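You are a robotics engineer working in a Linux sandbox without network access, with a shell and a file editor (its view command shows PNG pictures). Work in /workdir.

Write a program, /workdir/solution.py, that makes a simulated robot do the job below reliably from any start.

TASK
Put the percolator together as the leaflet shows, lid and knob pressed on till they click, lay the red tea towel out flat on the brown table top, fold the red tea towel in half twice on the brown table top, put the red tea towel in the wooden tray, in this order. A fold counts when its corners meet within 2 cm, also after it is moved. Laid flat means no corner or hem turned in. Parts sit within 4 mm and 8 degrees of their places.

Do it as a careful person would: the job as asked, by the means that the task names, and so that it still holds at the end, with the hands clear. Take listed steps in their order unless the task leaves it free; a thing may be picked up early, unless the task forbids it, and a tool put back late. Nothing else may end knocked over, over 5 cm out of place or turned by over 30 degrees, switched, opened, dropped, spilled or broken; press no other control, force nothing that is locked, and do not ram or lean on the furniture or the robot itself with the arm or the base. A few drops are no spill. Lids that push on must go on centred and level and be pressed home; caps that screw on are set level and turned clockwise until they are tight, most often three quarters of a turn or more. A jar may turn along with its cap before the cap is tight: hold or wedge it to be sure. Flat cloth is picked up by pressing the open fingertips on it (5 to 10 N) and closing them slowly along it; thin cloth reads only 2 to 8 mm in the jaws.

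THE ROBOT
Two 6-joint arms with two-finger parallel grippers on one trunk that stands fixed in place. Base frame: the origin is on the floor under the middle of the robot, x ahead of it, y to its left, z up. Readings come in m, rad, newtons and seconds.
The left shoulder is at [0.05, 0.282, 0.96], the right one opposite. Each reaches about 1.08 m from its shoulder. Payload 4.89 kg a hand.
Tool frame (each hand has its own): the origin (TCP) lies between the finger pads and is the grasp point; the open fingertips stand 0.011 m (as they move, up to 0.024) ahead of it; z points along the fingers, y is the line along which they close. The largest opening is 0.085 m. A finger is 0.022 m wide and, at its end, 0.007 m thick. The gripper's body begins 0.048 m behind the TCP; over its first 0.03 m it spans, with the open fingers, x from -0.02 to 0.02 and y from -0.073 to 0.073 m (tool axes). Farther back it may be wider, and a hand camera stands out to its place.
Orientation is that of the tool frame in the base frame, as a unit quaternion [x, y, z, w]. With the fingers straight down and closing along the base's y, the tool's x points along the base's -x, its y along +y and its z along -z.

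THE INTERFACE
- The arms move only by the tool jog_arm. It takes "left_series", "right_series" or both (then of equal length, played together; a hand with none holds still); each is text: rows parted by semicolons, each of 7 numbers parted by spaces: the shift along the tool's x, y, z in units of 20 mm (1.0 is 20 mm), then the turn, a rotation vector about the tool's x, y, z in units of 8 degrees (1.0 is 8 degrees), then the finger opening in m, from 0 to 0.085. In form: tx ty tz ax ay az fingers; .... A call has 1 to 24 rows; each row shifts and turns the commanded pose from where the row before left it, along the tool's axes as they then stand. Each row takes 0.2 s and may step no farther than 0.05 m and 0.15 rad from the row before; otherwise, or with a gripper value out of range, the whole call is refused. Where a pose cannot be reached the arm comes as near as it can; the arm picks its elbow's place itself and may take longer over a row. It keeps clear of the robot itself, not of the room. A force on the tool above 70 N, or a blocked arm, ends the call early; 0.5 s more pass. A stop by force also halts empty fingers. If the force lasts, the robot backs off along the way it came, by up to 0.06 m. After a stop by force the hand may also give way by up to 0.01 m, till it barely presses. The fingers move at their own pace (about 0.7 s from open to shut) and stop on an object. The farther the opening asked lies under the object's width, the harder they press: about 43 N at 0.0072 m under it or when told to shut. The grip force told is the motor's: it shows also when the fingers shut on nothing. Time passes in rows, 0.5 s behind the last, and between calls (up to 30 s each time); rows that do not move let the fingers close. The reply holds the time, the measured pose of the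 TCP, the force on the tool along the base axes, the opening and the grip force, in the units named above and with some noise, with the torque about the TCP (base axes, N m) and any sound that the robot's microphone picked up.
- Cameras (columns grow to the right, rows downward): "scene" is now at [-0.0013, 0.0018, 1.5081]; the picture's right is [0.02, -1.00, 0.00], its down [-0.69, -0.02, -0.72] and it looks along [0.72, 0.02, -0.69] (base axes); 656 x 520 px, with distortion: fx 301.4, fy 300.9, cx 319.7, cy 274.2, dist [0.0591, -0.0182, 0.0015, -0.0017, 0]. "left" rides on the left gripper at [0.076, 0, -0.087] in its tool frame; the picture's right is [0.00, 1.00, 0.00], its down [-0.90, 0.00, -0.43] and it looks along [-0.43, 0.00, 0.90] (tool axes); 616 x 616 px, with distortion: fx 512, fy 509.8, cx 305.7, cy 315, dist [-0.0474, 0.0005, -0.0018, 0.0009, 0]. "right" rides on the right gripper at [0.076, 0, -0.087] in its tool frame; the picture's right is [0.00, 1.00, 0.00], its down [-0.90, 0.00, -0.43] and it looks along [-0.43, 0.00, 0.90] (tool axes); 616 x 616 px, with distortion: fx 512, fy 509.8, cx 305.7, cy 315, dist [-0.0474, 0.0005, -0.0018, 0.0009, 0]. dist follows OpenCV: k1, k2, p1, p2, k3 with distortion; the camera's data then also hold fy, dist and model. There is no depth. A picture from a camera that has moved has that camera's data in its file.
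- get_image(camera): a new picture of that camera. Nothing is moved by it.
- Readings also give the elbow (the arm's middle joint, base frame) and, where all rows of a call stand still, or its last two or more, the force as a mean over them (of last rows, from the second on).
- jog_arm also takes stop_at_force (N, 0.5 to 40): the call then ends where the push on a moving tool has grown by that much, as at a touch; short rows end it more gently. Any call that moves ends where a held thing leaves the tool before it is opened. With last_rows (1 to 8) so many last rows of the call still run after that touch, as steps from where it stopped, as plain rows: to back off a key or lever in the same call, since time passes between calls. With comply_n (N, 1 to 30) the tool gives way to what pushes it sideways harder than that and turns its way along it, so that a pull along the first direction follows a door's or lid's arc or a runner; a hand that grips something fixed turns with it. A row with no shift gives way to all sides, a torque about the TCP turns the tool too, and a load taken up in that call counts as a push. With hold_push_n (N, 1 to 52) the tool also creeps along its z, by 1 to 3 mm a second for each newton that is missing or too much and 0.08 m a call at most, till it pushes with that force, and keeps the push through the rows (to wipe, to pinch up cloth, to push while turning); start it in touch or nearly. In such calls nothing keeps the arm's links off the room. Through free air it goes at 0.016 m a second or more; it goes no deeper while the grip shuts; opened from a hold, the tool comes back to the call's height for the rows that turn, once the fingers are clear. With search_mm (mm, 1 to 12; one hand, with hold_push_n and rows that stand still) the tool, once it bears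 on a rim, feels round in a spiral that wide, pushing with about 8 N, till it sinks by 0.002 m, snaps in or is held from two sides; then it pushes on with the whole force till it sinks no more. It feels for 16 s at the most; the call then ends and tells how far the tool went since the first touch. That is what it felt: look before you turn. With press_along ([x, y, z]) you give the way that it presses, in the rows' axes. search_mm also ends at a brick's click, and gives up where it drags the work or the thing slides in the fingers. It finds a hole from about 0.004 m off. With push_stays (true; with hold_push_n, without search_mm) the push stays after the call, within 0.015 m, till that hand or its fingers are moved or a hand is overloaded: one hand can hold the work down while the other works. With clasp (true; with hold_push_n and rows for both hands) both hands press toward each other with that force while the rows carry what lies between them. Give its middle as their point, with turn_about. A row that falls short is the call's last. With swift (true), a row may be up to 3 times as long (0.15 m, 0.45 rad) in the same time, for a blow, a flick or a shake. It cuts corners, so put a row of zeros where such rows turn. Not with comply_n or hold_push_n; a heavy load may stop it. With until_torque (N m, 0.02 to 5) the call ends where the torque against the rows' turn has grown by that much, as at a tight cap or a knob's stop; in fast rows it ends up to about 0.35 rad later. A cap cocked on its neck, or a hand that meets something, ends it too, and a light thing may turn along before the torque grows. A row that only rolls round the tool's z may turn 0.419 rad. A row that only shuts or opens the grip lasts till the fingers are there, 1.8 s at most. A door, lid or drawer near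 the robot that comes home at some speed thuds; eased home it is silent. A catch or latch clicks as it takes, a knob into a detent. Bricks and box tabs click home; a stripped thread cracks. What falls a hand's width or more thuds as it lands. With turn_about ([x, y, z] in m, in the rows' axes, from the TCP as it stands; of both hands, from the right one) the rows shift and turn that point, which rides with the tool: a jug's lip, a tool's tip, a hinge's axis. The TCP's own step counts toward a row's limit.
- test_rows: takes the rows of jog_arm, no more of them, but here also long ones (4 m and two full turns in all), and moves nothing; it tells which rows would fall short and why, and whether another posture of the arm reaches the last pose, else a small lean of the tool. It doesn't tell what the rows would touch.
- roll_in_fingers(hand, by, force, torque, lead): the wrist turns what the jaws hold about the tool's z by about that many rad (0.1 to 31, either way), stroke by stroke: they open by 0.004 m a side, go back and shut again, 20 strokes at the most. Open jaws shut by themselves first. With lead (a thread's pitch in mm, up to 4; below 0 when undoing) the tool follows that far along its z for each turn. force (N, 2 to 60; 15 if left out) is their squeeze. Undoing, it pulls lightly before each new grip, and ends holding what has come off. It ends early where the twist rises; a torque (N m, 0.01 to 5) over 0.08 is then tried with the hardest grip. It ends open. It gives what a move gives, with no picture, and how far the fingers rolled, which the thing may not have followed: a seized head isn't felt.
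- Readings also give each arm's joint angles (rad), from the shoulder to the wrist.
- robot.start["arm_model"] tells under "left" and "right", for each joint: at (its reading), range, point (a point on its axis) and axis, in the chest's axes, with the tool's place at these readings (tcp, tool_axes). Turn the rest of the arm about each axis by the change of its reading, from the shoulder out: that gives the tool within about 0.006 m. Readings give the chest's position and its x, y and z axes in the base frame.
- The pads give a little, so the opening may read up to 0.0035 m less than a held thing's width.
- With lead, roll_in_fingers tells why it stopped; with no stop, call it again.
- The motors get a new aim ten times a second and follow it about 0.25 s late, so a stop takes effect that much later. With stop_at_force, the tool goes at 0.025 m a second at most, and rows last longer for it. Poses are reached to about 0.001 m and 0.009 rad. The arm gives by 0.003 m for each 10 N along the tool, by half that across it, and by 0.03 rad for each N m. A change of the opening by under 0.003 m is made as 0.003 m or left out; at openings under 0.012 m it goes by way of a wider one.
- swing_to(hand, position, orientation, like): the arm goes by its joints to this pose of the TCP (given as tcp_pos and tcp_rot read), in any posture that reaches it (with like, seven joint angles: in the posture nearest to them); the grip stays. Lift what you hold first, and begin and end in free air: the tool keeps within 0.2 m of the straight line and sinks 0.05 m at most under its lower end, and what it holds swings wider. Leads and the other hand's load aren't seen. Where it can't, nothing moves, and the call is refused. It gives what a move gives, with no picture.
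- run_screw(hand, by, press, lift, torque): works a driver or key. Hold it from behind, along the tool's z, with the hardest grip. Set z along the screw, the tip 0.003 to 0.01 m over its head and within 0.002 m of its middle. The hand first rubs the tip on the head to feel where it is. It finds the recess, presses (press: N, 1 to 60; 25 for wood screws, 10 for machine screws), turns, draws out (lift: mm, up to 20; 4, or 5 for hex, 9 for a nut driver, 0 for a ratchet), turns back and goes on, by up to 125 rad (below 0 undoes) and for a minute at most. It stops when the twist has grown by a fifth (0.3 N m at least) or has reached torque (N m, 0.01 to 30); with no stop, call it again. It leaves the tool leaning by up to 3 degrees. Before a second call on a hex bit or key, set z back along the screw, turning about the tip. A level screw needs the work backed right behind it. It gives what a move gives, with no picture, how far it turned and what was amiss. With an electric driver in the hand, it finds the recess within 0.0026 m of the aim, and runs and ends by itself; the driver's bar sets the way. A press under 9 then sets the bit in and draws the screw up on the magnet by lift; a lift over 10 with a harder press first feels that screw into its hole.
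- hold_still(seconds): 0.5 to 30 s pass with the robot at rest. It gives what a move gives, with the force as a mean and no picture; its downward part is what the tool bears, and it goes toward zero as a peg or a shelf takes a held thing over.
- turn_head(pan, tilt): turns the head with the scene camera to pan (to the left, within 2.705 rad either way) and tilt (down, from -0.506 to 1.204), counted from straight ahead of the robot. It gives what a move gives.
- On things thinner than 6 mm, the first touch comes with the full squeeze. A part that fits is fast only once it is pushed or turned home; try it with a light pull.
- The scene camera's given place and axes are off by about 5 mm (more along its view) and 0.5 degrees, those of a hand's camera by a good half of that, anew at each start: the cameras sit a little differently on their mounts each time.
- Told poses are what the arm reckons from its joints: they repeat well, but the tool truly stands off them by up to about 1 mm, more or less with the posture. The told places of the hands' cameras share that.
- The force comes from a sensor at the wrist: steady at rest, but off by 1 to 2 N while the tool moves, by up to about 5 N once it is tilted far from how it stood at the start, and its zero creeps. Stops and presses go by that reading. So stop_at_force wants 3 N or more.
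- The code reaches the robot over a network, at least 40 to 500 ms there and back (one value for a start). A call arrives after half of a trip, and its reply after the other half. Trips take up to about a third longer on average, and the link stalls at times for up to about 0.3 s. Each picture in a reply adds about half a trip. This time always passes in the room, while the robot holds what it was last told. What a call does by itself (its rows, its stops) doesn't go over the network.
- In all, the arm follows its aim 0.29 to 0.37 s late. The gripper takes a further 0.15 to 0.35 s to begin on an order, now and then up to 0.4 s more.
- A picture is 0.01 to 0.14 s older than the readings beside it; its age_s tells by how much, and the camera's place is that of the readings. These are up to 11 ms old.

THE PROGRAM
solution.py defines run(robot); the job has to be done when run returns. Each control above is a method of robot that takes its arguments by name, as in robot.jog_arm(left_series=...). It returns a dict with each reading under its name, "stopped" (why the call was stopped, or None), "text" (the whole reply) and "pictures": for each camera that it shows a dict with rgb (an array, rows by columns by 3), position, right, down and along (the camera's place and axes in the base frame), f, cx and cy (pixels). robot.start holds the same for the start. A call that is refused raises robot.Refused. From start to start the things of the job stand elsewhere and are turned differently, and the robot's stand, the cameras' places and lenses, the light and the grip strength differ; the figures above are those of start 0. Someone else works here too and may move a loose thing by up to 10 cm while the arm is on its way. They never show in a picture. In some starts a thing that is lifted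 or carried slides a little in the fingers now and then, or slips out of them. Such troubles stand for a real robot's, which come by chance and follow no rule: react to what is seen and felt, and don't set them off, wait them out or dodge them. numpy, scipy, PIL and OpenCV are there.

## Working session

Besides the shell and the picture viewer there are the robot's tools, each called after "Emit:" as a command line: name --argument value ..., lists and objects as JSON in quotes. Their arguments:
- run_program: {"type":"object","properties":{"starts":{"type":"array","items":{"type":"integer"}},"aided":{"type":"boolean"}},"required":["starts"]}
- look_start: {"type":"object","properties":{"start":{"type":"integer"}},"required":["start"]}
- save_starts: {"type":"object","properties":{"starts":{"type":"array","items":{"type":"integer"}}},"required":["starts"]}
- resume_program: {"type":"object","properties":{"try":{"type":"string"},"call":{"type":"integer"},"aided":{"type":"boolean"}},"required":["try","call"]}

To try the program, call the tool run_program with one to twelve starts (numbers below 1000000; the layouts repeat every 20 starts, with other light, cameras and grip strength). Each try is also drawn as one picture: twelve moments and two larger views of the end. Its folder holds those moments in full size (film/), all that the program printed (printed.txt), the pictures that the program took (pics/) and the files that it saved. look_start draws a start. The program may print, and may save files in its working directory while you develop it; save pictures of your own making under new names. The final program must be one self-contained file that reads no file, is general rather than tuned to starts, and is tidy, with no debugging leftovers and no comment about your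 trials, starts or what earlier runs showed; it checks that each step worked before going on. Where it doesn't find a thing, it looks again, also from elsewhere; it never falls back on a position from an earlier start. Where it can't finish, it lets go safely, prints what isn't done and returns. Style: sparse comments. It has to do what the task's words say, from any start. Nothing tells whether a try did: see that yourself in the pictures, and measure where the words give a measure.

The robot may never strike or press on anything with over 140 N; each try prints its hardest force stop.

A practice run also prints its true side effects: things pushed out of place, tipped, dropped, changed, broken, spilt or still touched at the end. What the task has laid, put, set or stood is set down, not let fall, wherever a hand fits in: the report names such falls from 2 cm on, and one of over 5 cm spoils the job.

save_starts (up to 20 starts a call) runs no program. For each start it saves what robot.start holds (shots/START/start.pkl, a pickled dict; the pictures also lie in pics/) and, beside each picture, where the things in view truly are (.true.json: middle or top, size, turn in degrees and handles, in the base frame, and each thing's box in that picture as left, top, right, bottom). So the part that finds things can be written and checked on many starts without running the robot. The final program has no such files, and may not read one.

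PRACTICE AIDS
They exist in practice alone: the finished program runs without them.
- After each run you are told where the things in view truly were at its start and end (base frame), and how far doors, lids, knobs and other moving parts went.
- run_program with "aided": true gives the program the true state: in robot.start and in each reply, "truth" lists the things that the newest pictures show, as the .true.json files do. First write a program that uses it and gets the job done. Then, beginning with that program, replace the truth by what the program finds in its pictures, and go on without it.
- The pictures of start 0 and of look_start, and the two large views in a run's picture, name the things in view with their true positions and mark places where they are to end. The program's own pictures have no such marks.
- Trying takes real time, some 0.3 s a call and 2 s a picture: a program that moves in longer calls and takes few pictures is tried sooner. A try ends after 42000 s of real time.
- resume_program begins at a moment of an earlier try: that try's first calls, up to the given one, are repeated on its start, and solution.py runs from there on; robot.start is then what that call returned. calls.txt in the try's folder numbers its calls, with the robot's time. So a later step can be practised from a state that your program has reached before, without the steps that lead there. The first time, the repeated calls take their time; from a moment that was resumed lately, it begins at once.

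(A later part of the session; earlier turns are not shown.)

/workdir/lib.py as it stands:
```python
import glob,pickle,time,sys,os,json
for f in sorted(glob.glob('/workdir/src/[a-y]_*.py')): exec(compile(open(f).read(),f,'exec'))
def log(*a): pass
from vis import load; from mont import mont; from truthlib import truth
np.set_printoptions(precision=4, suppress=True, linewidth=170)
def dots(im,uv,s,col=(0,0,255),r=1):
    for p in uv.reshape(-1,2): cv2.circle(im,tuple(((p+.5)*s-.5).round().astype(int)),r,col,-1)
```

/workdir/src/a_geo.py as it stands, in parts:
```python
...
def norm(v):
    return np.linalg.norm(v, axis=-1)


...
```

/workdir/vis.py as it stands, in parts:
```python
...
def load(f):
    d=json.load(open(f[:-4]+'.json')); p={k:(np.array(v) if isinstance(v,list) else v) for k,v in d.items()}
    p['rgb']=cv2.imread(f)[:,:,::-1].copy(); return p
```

View /workdir/v/b.png

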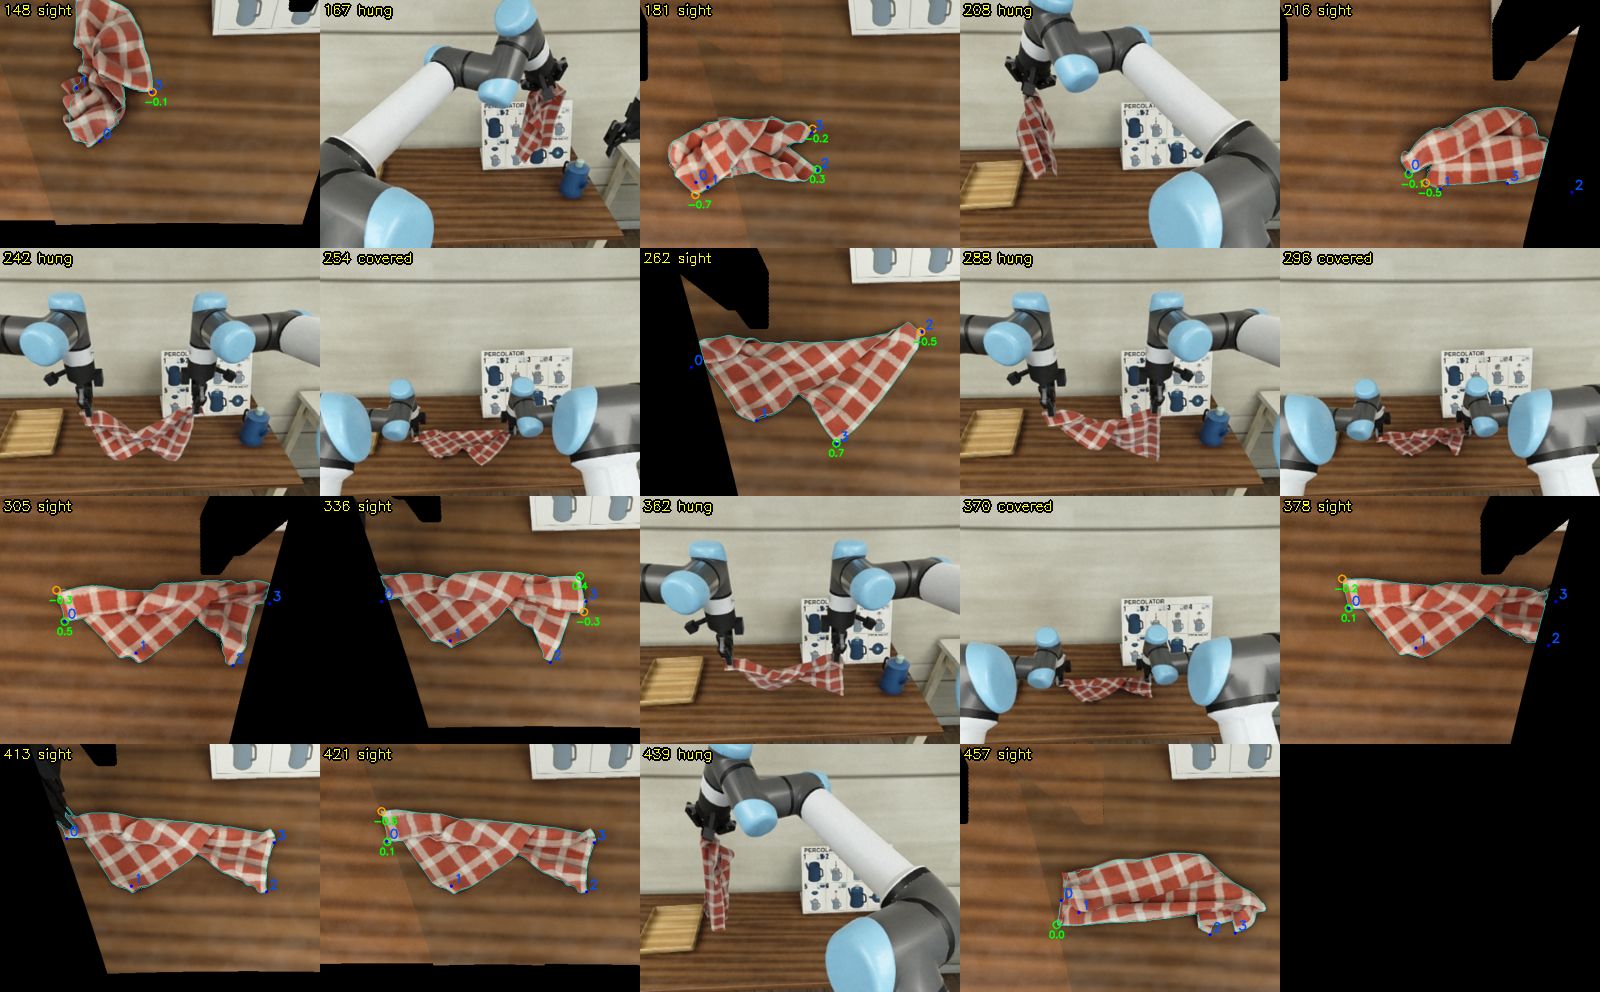

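View /workdir/v/a.png

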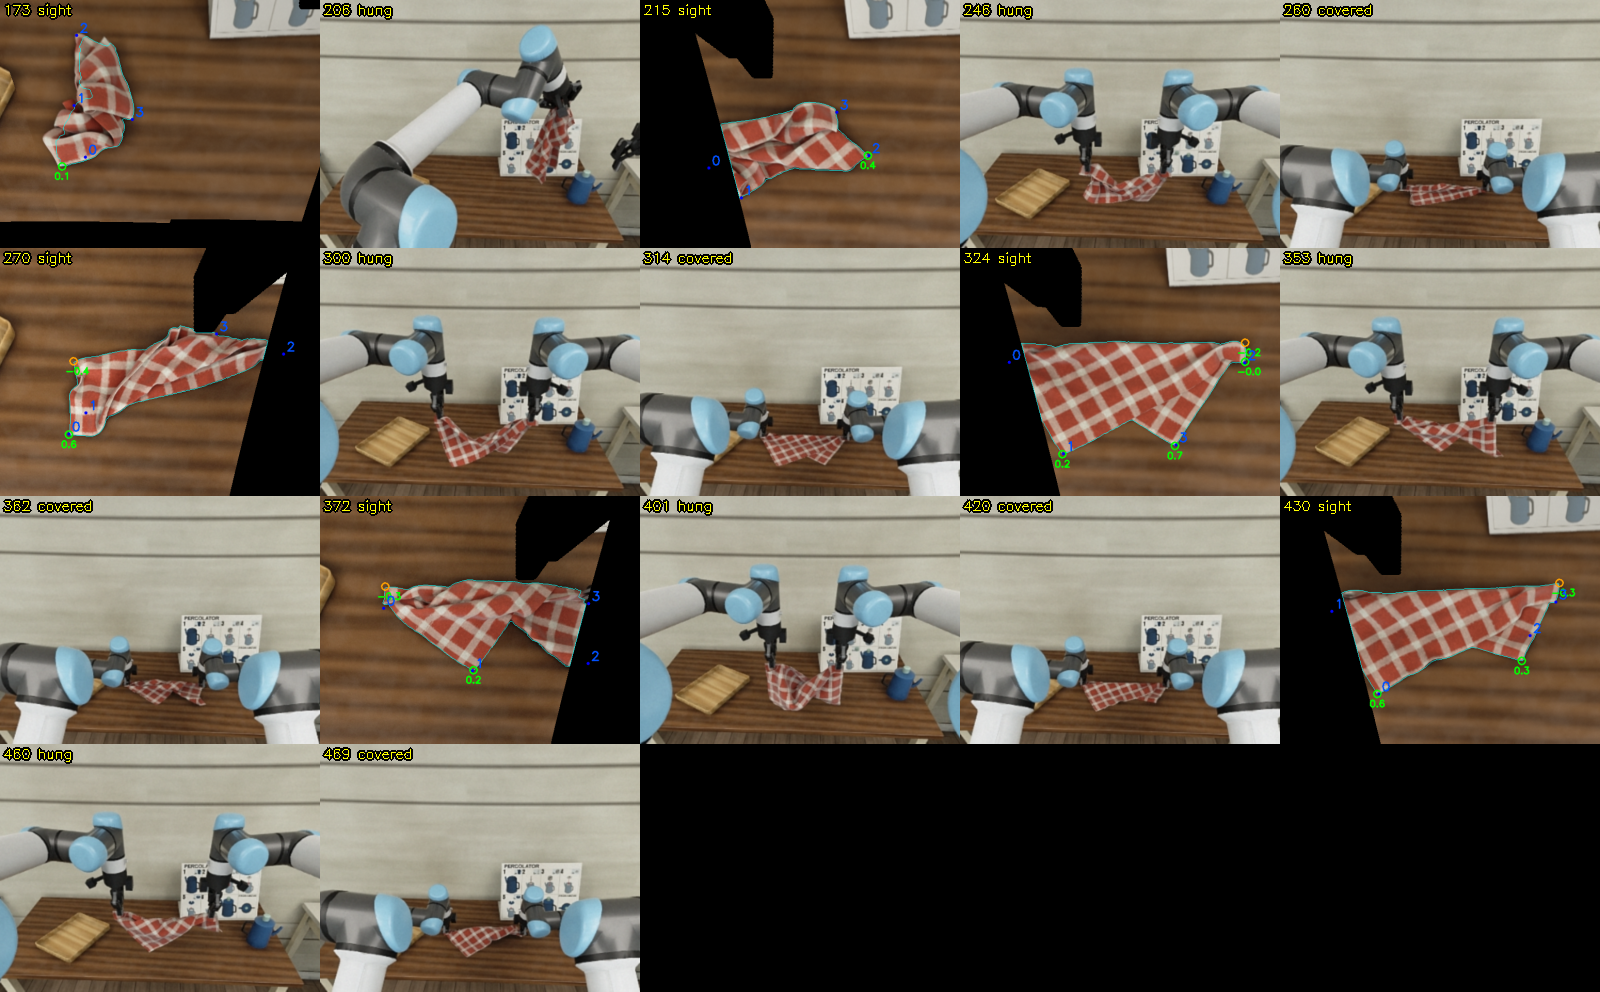

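```bash
cd /workdir; python3 sv.py 033_start104; cp v/a.png v/b.png; python3 sv.py 033_start105; cp v/a.png v/c.png; python3 sv.py 033_start107
```

```text
(no output)
```

View /workdir/v/b.png

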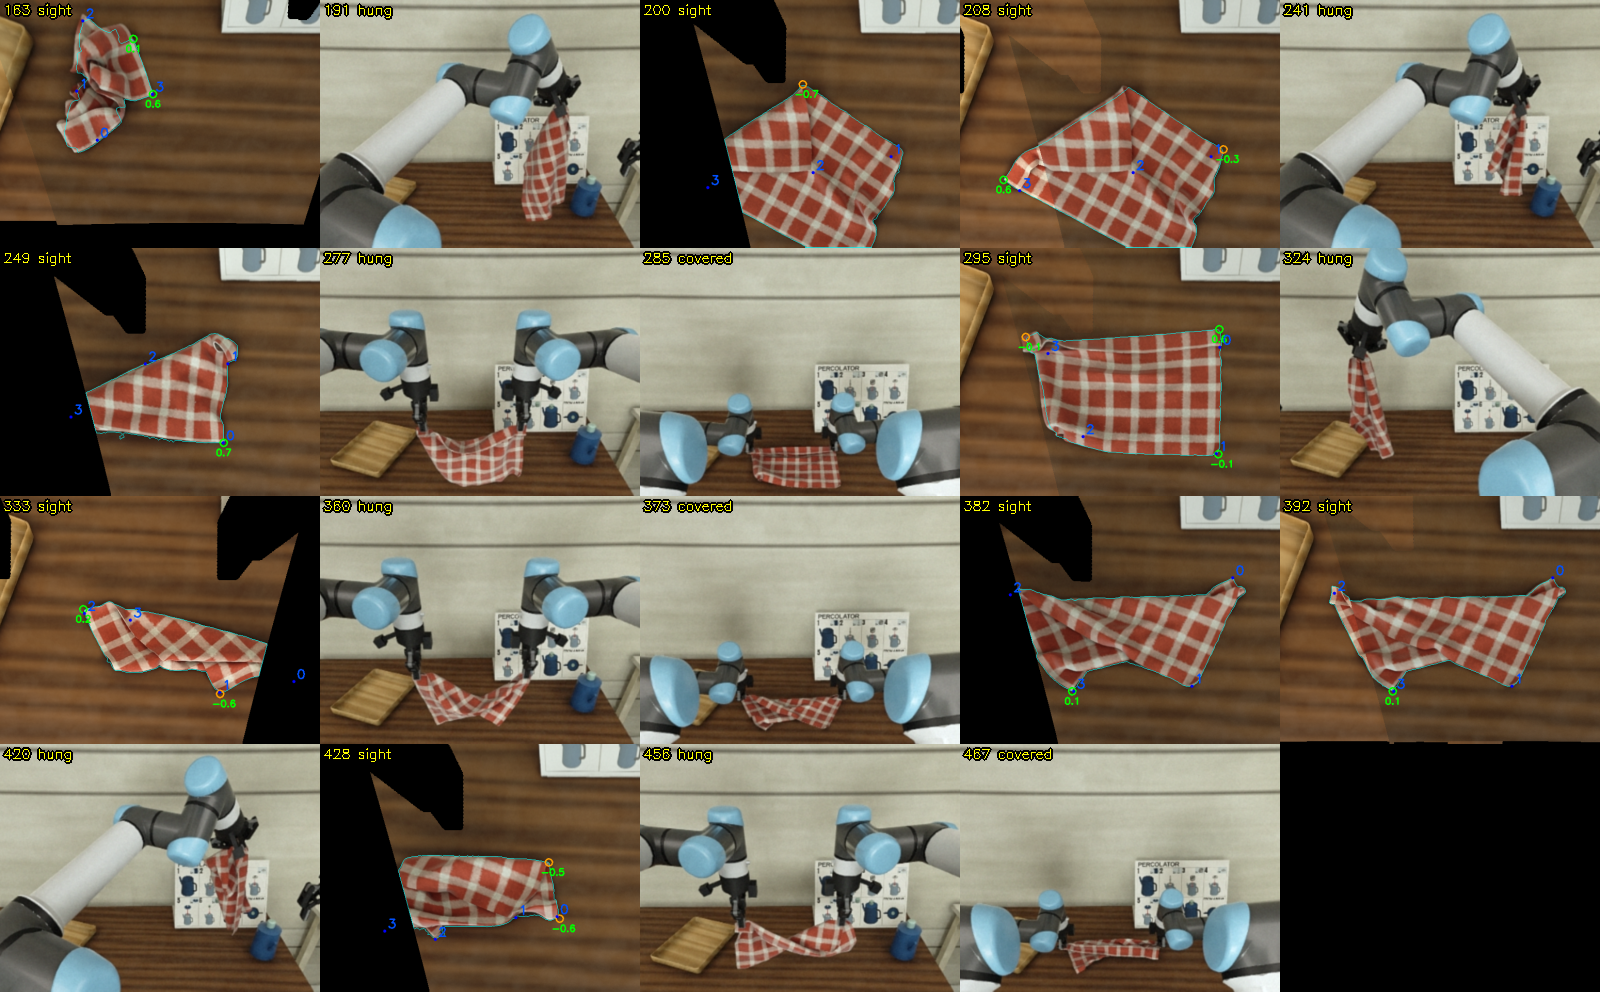

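View /workdir/v/c.png

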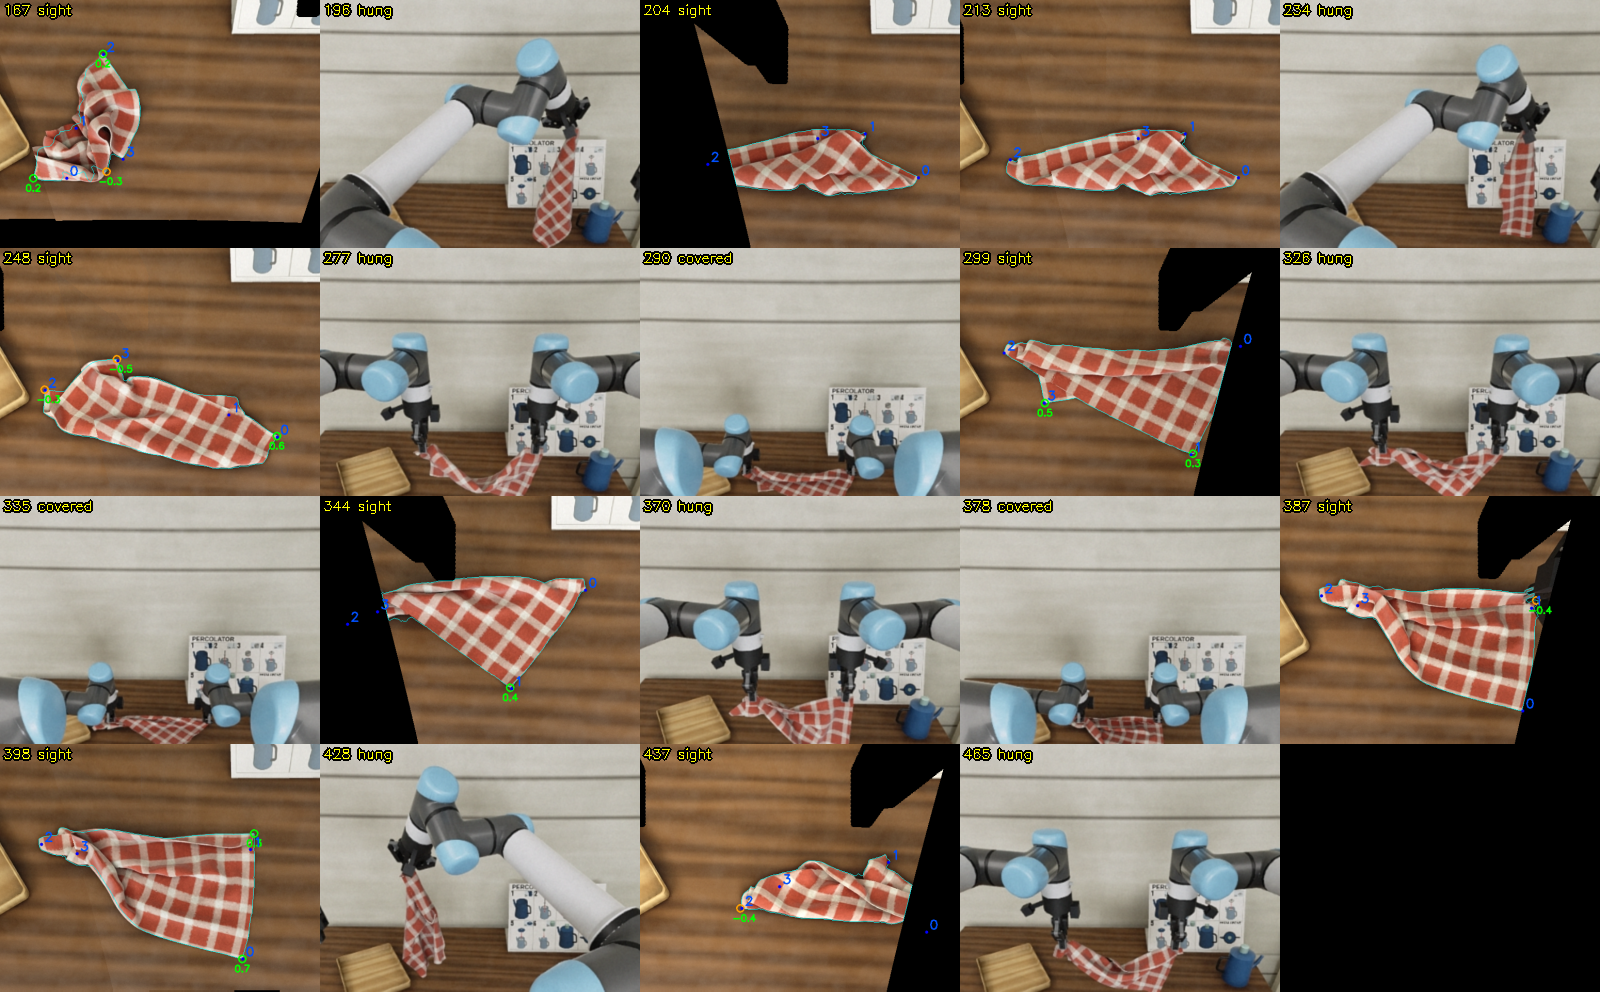

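View /workdir/v/a.png

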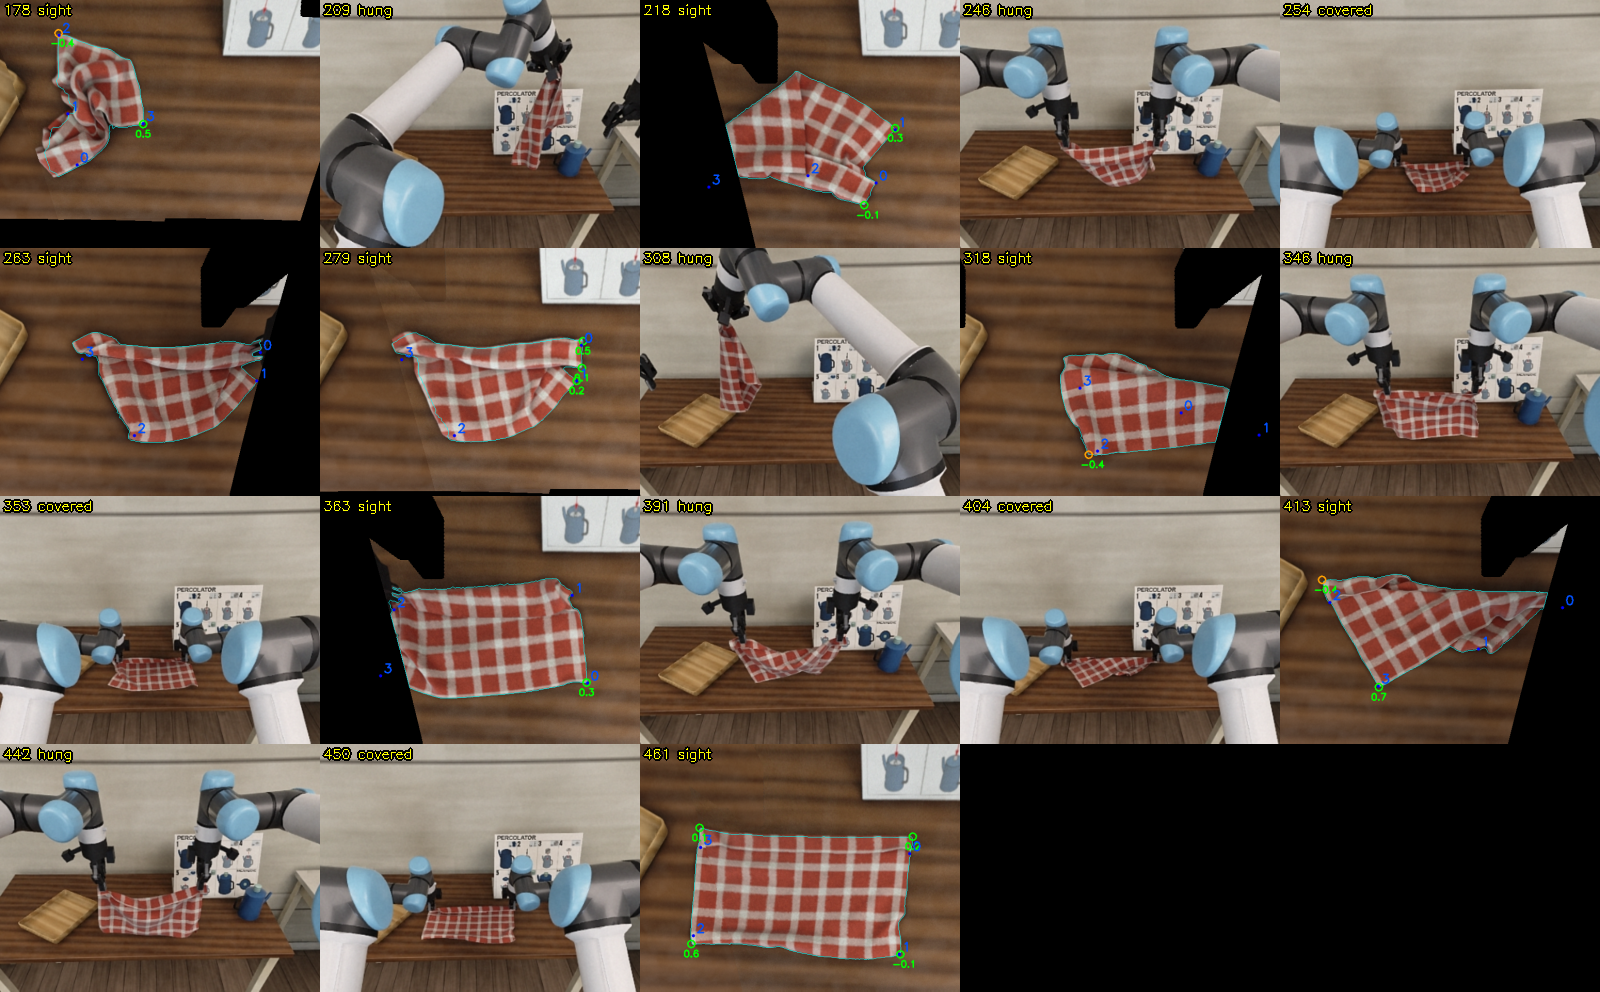

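```bash
cd /workdir; python3 sv.py 033_start106; cp v/a.png v/b.png; python3 sv.py 033_start108; cp v/a.png v/c.png; python3 sv.py 033_start109; cp v/a.png v/d.png; python3 sv.py 033_start110
```

```text
(no output)
```

View /workdir/v/b.png

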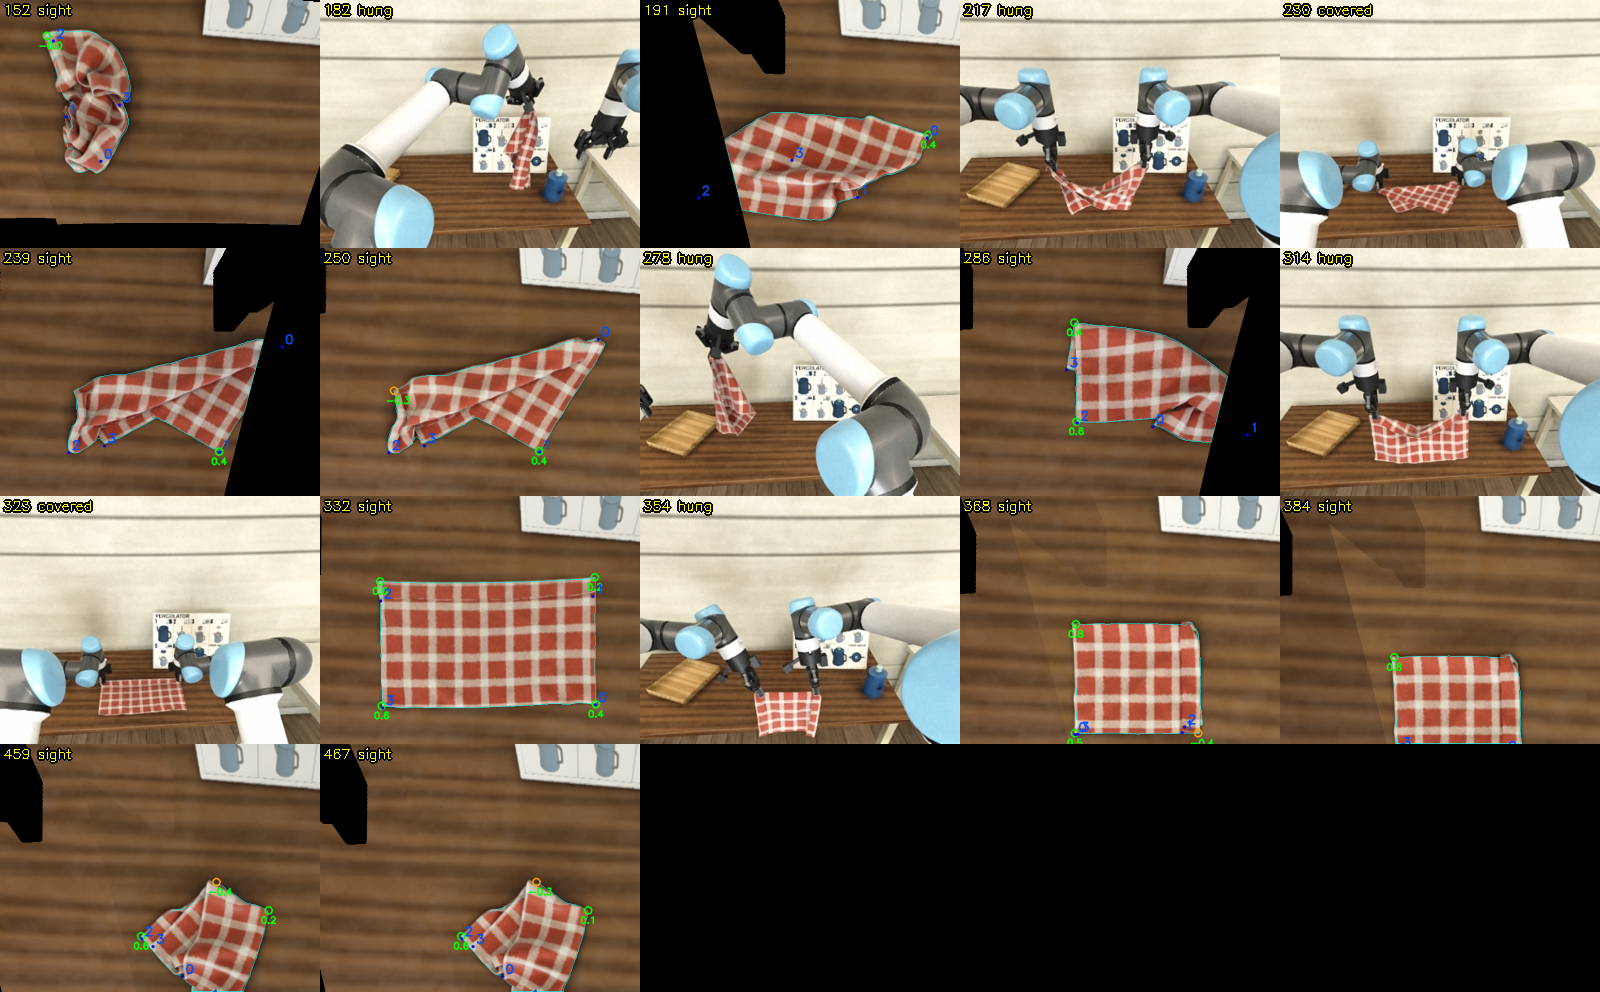

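View /workdir/v/c.png

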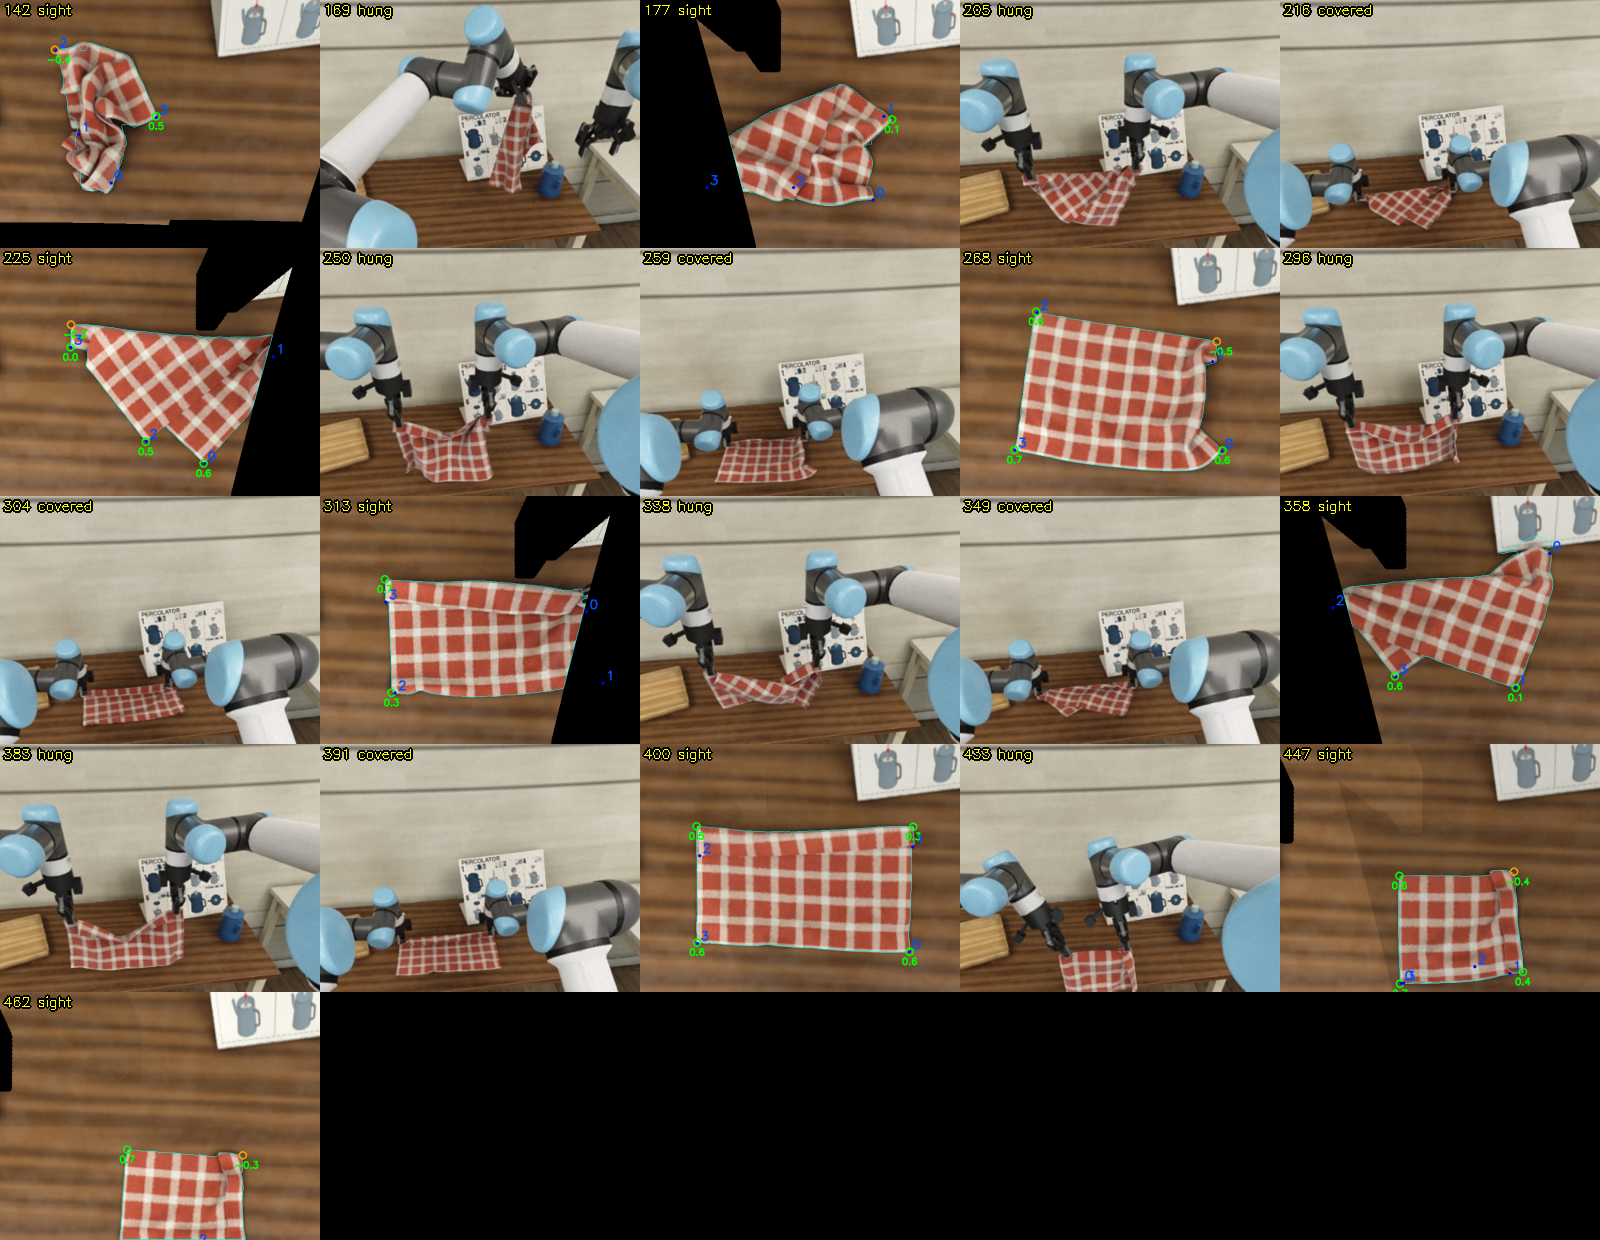

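View /workdir/v/d.png

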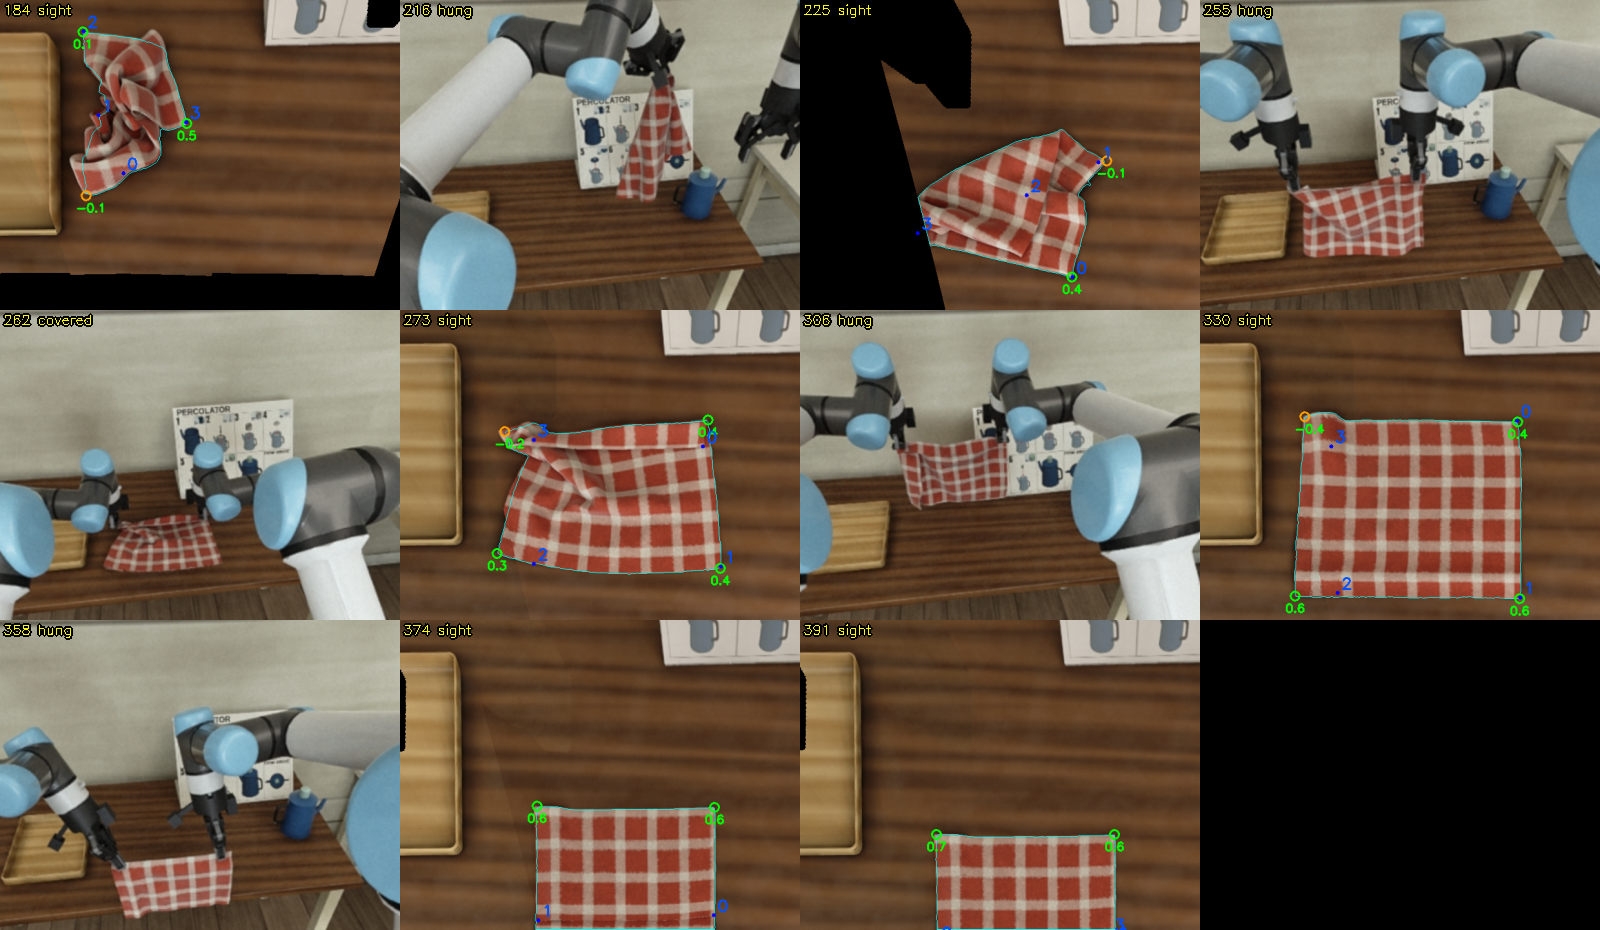

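View /workdir/v/a.png

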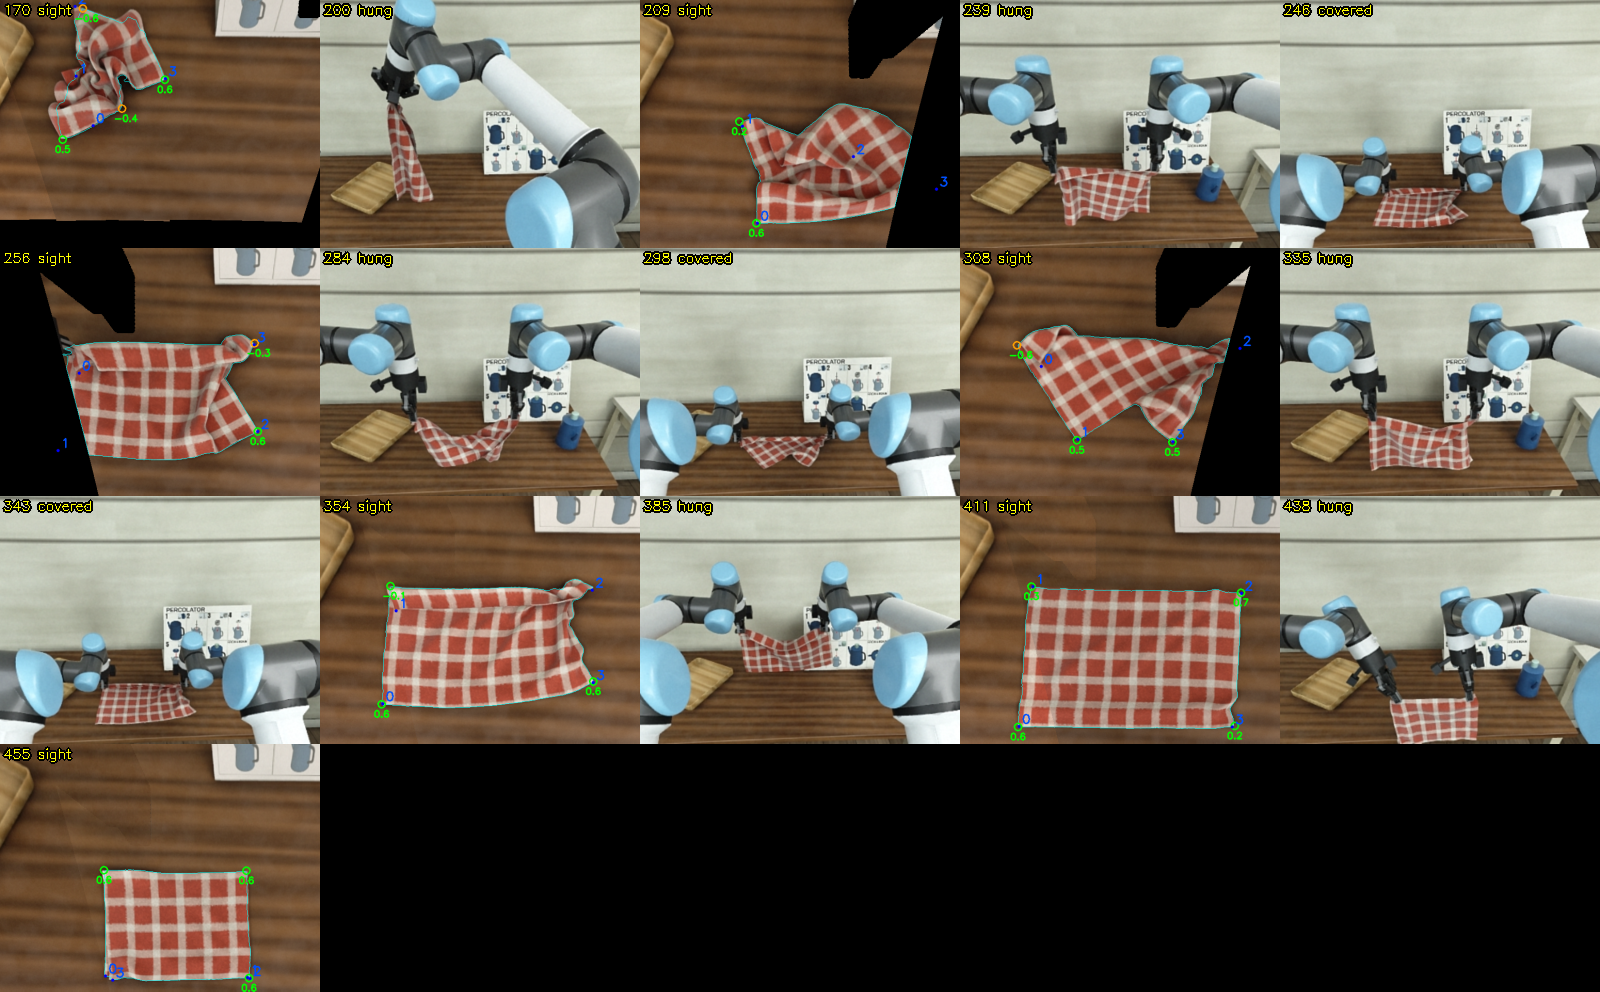

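```bash
cd /workdir; cat > t16.py <<'EOF'
import glob,re,numpy as np,collections
D=collections.defaultdict(list)
for f in glob.glob('runs/*/*.txt'):
    n=int(f.split('start')[1].split('/')[0])
    for k in re.findall(r"(?:own_corners'?:|its own corners) (\[\[.*?\]\])",open(f).read()):
        try: K=np.array(eval(k))
        except: continue
        if K.shape==(4,3): D[n].append([np.linalg.norm(K[a]-K[b]) for a,b in((0,3),(1,2),(0,1),(2,3),(0,2),(1,3))])
for n in sorted(D,key=lambda n:n%20): print(n,n%20,len(D[n]),np.max(D[n],0).round(3))
EOF
python3 t16.py; python3 -c "
import json;print([t for t in json.load(open('shots/3/pics/000_scene.true.json'))['things'] if 'towel' in t['name']])"
```

```text
100 0 40 [0.41  0.419 0.206 0.21  0.449 0.45 ]
101 1 53 [0.41  0.363 0.17  0.272 0.454 0.313]
102 2 39 [0.404 0.408 0.22  0.218 0.458 0.441]
2 2 10 [0.117 0.136 0.103 0.196 0.238 0.116]
104 4 47 [0.41  0.394 0.247 0.231 0.443 0.418]
5 5 10 [0.114 0.153 0.098 0.207 0.25  0.109]
105 5 47 [0.416 0.413 0.239 0.252 0.474 0.336]
106 6 51 [0.412 0.418 0.246 0.22  0.466 0.46 ]
107 7 43 [0.411 0.403 0.217 0.244 0.462 0.436]
108 8 50 [0.411 0.414 0.267 0.272 0.447 0.457]
109 9 41 [0.291 0.291 0.274 0.271 0.385 0.377]
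110 10 42 [0.417 0.409 0.275 0.267 0.504 0.472]
53 13 17 [0.394 0.272 0.252 0.252 0.389 0.461]
55 15 317 [0.415 0.422 0.277 0.274 0.497 0.489]
56 16 16 [0.199 0.157 0.179 0.236 0.261 0.286]
18 18 4 [0.136 0.192 0.165 0.213 0.217 0.232]
[{'name': 'red tea towel', 'centre': [0.848, 0.129, 0.758], 'corners': [[0.728, 0.185, 0.754], [0.779, 0.092, 0.768], [0.943, 0.042, 0.741], [0.994, 0.188, 0.741]], 'top_z': 0.801, 'own_corners': [[0.765, 0.14, 0.741], [0.853, 0.179, 0.741], [0.994, 0.188, 0.741], [0.893, 0.044, 0.741]], 'lies_open': 0.29, 'box': [257, 249, 306, 295]}]
```

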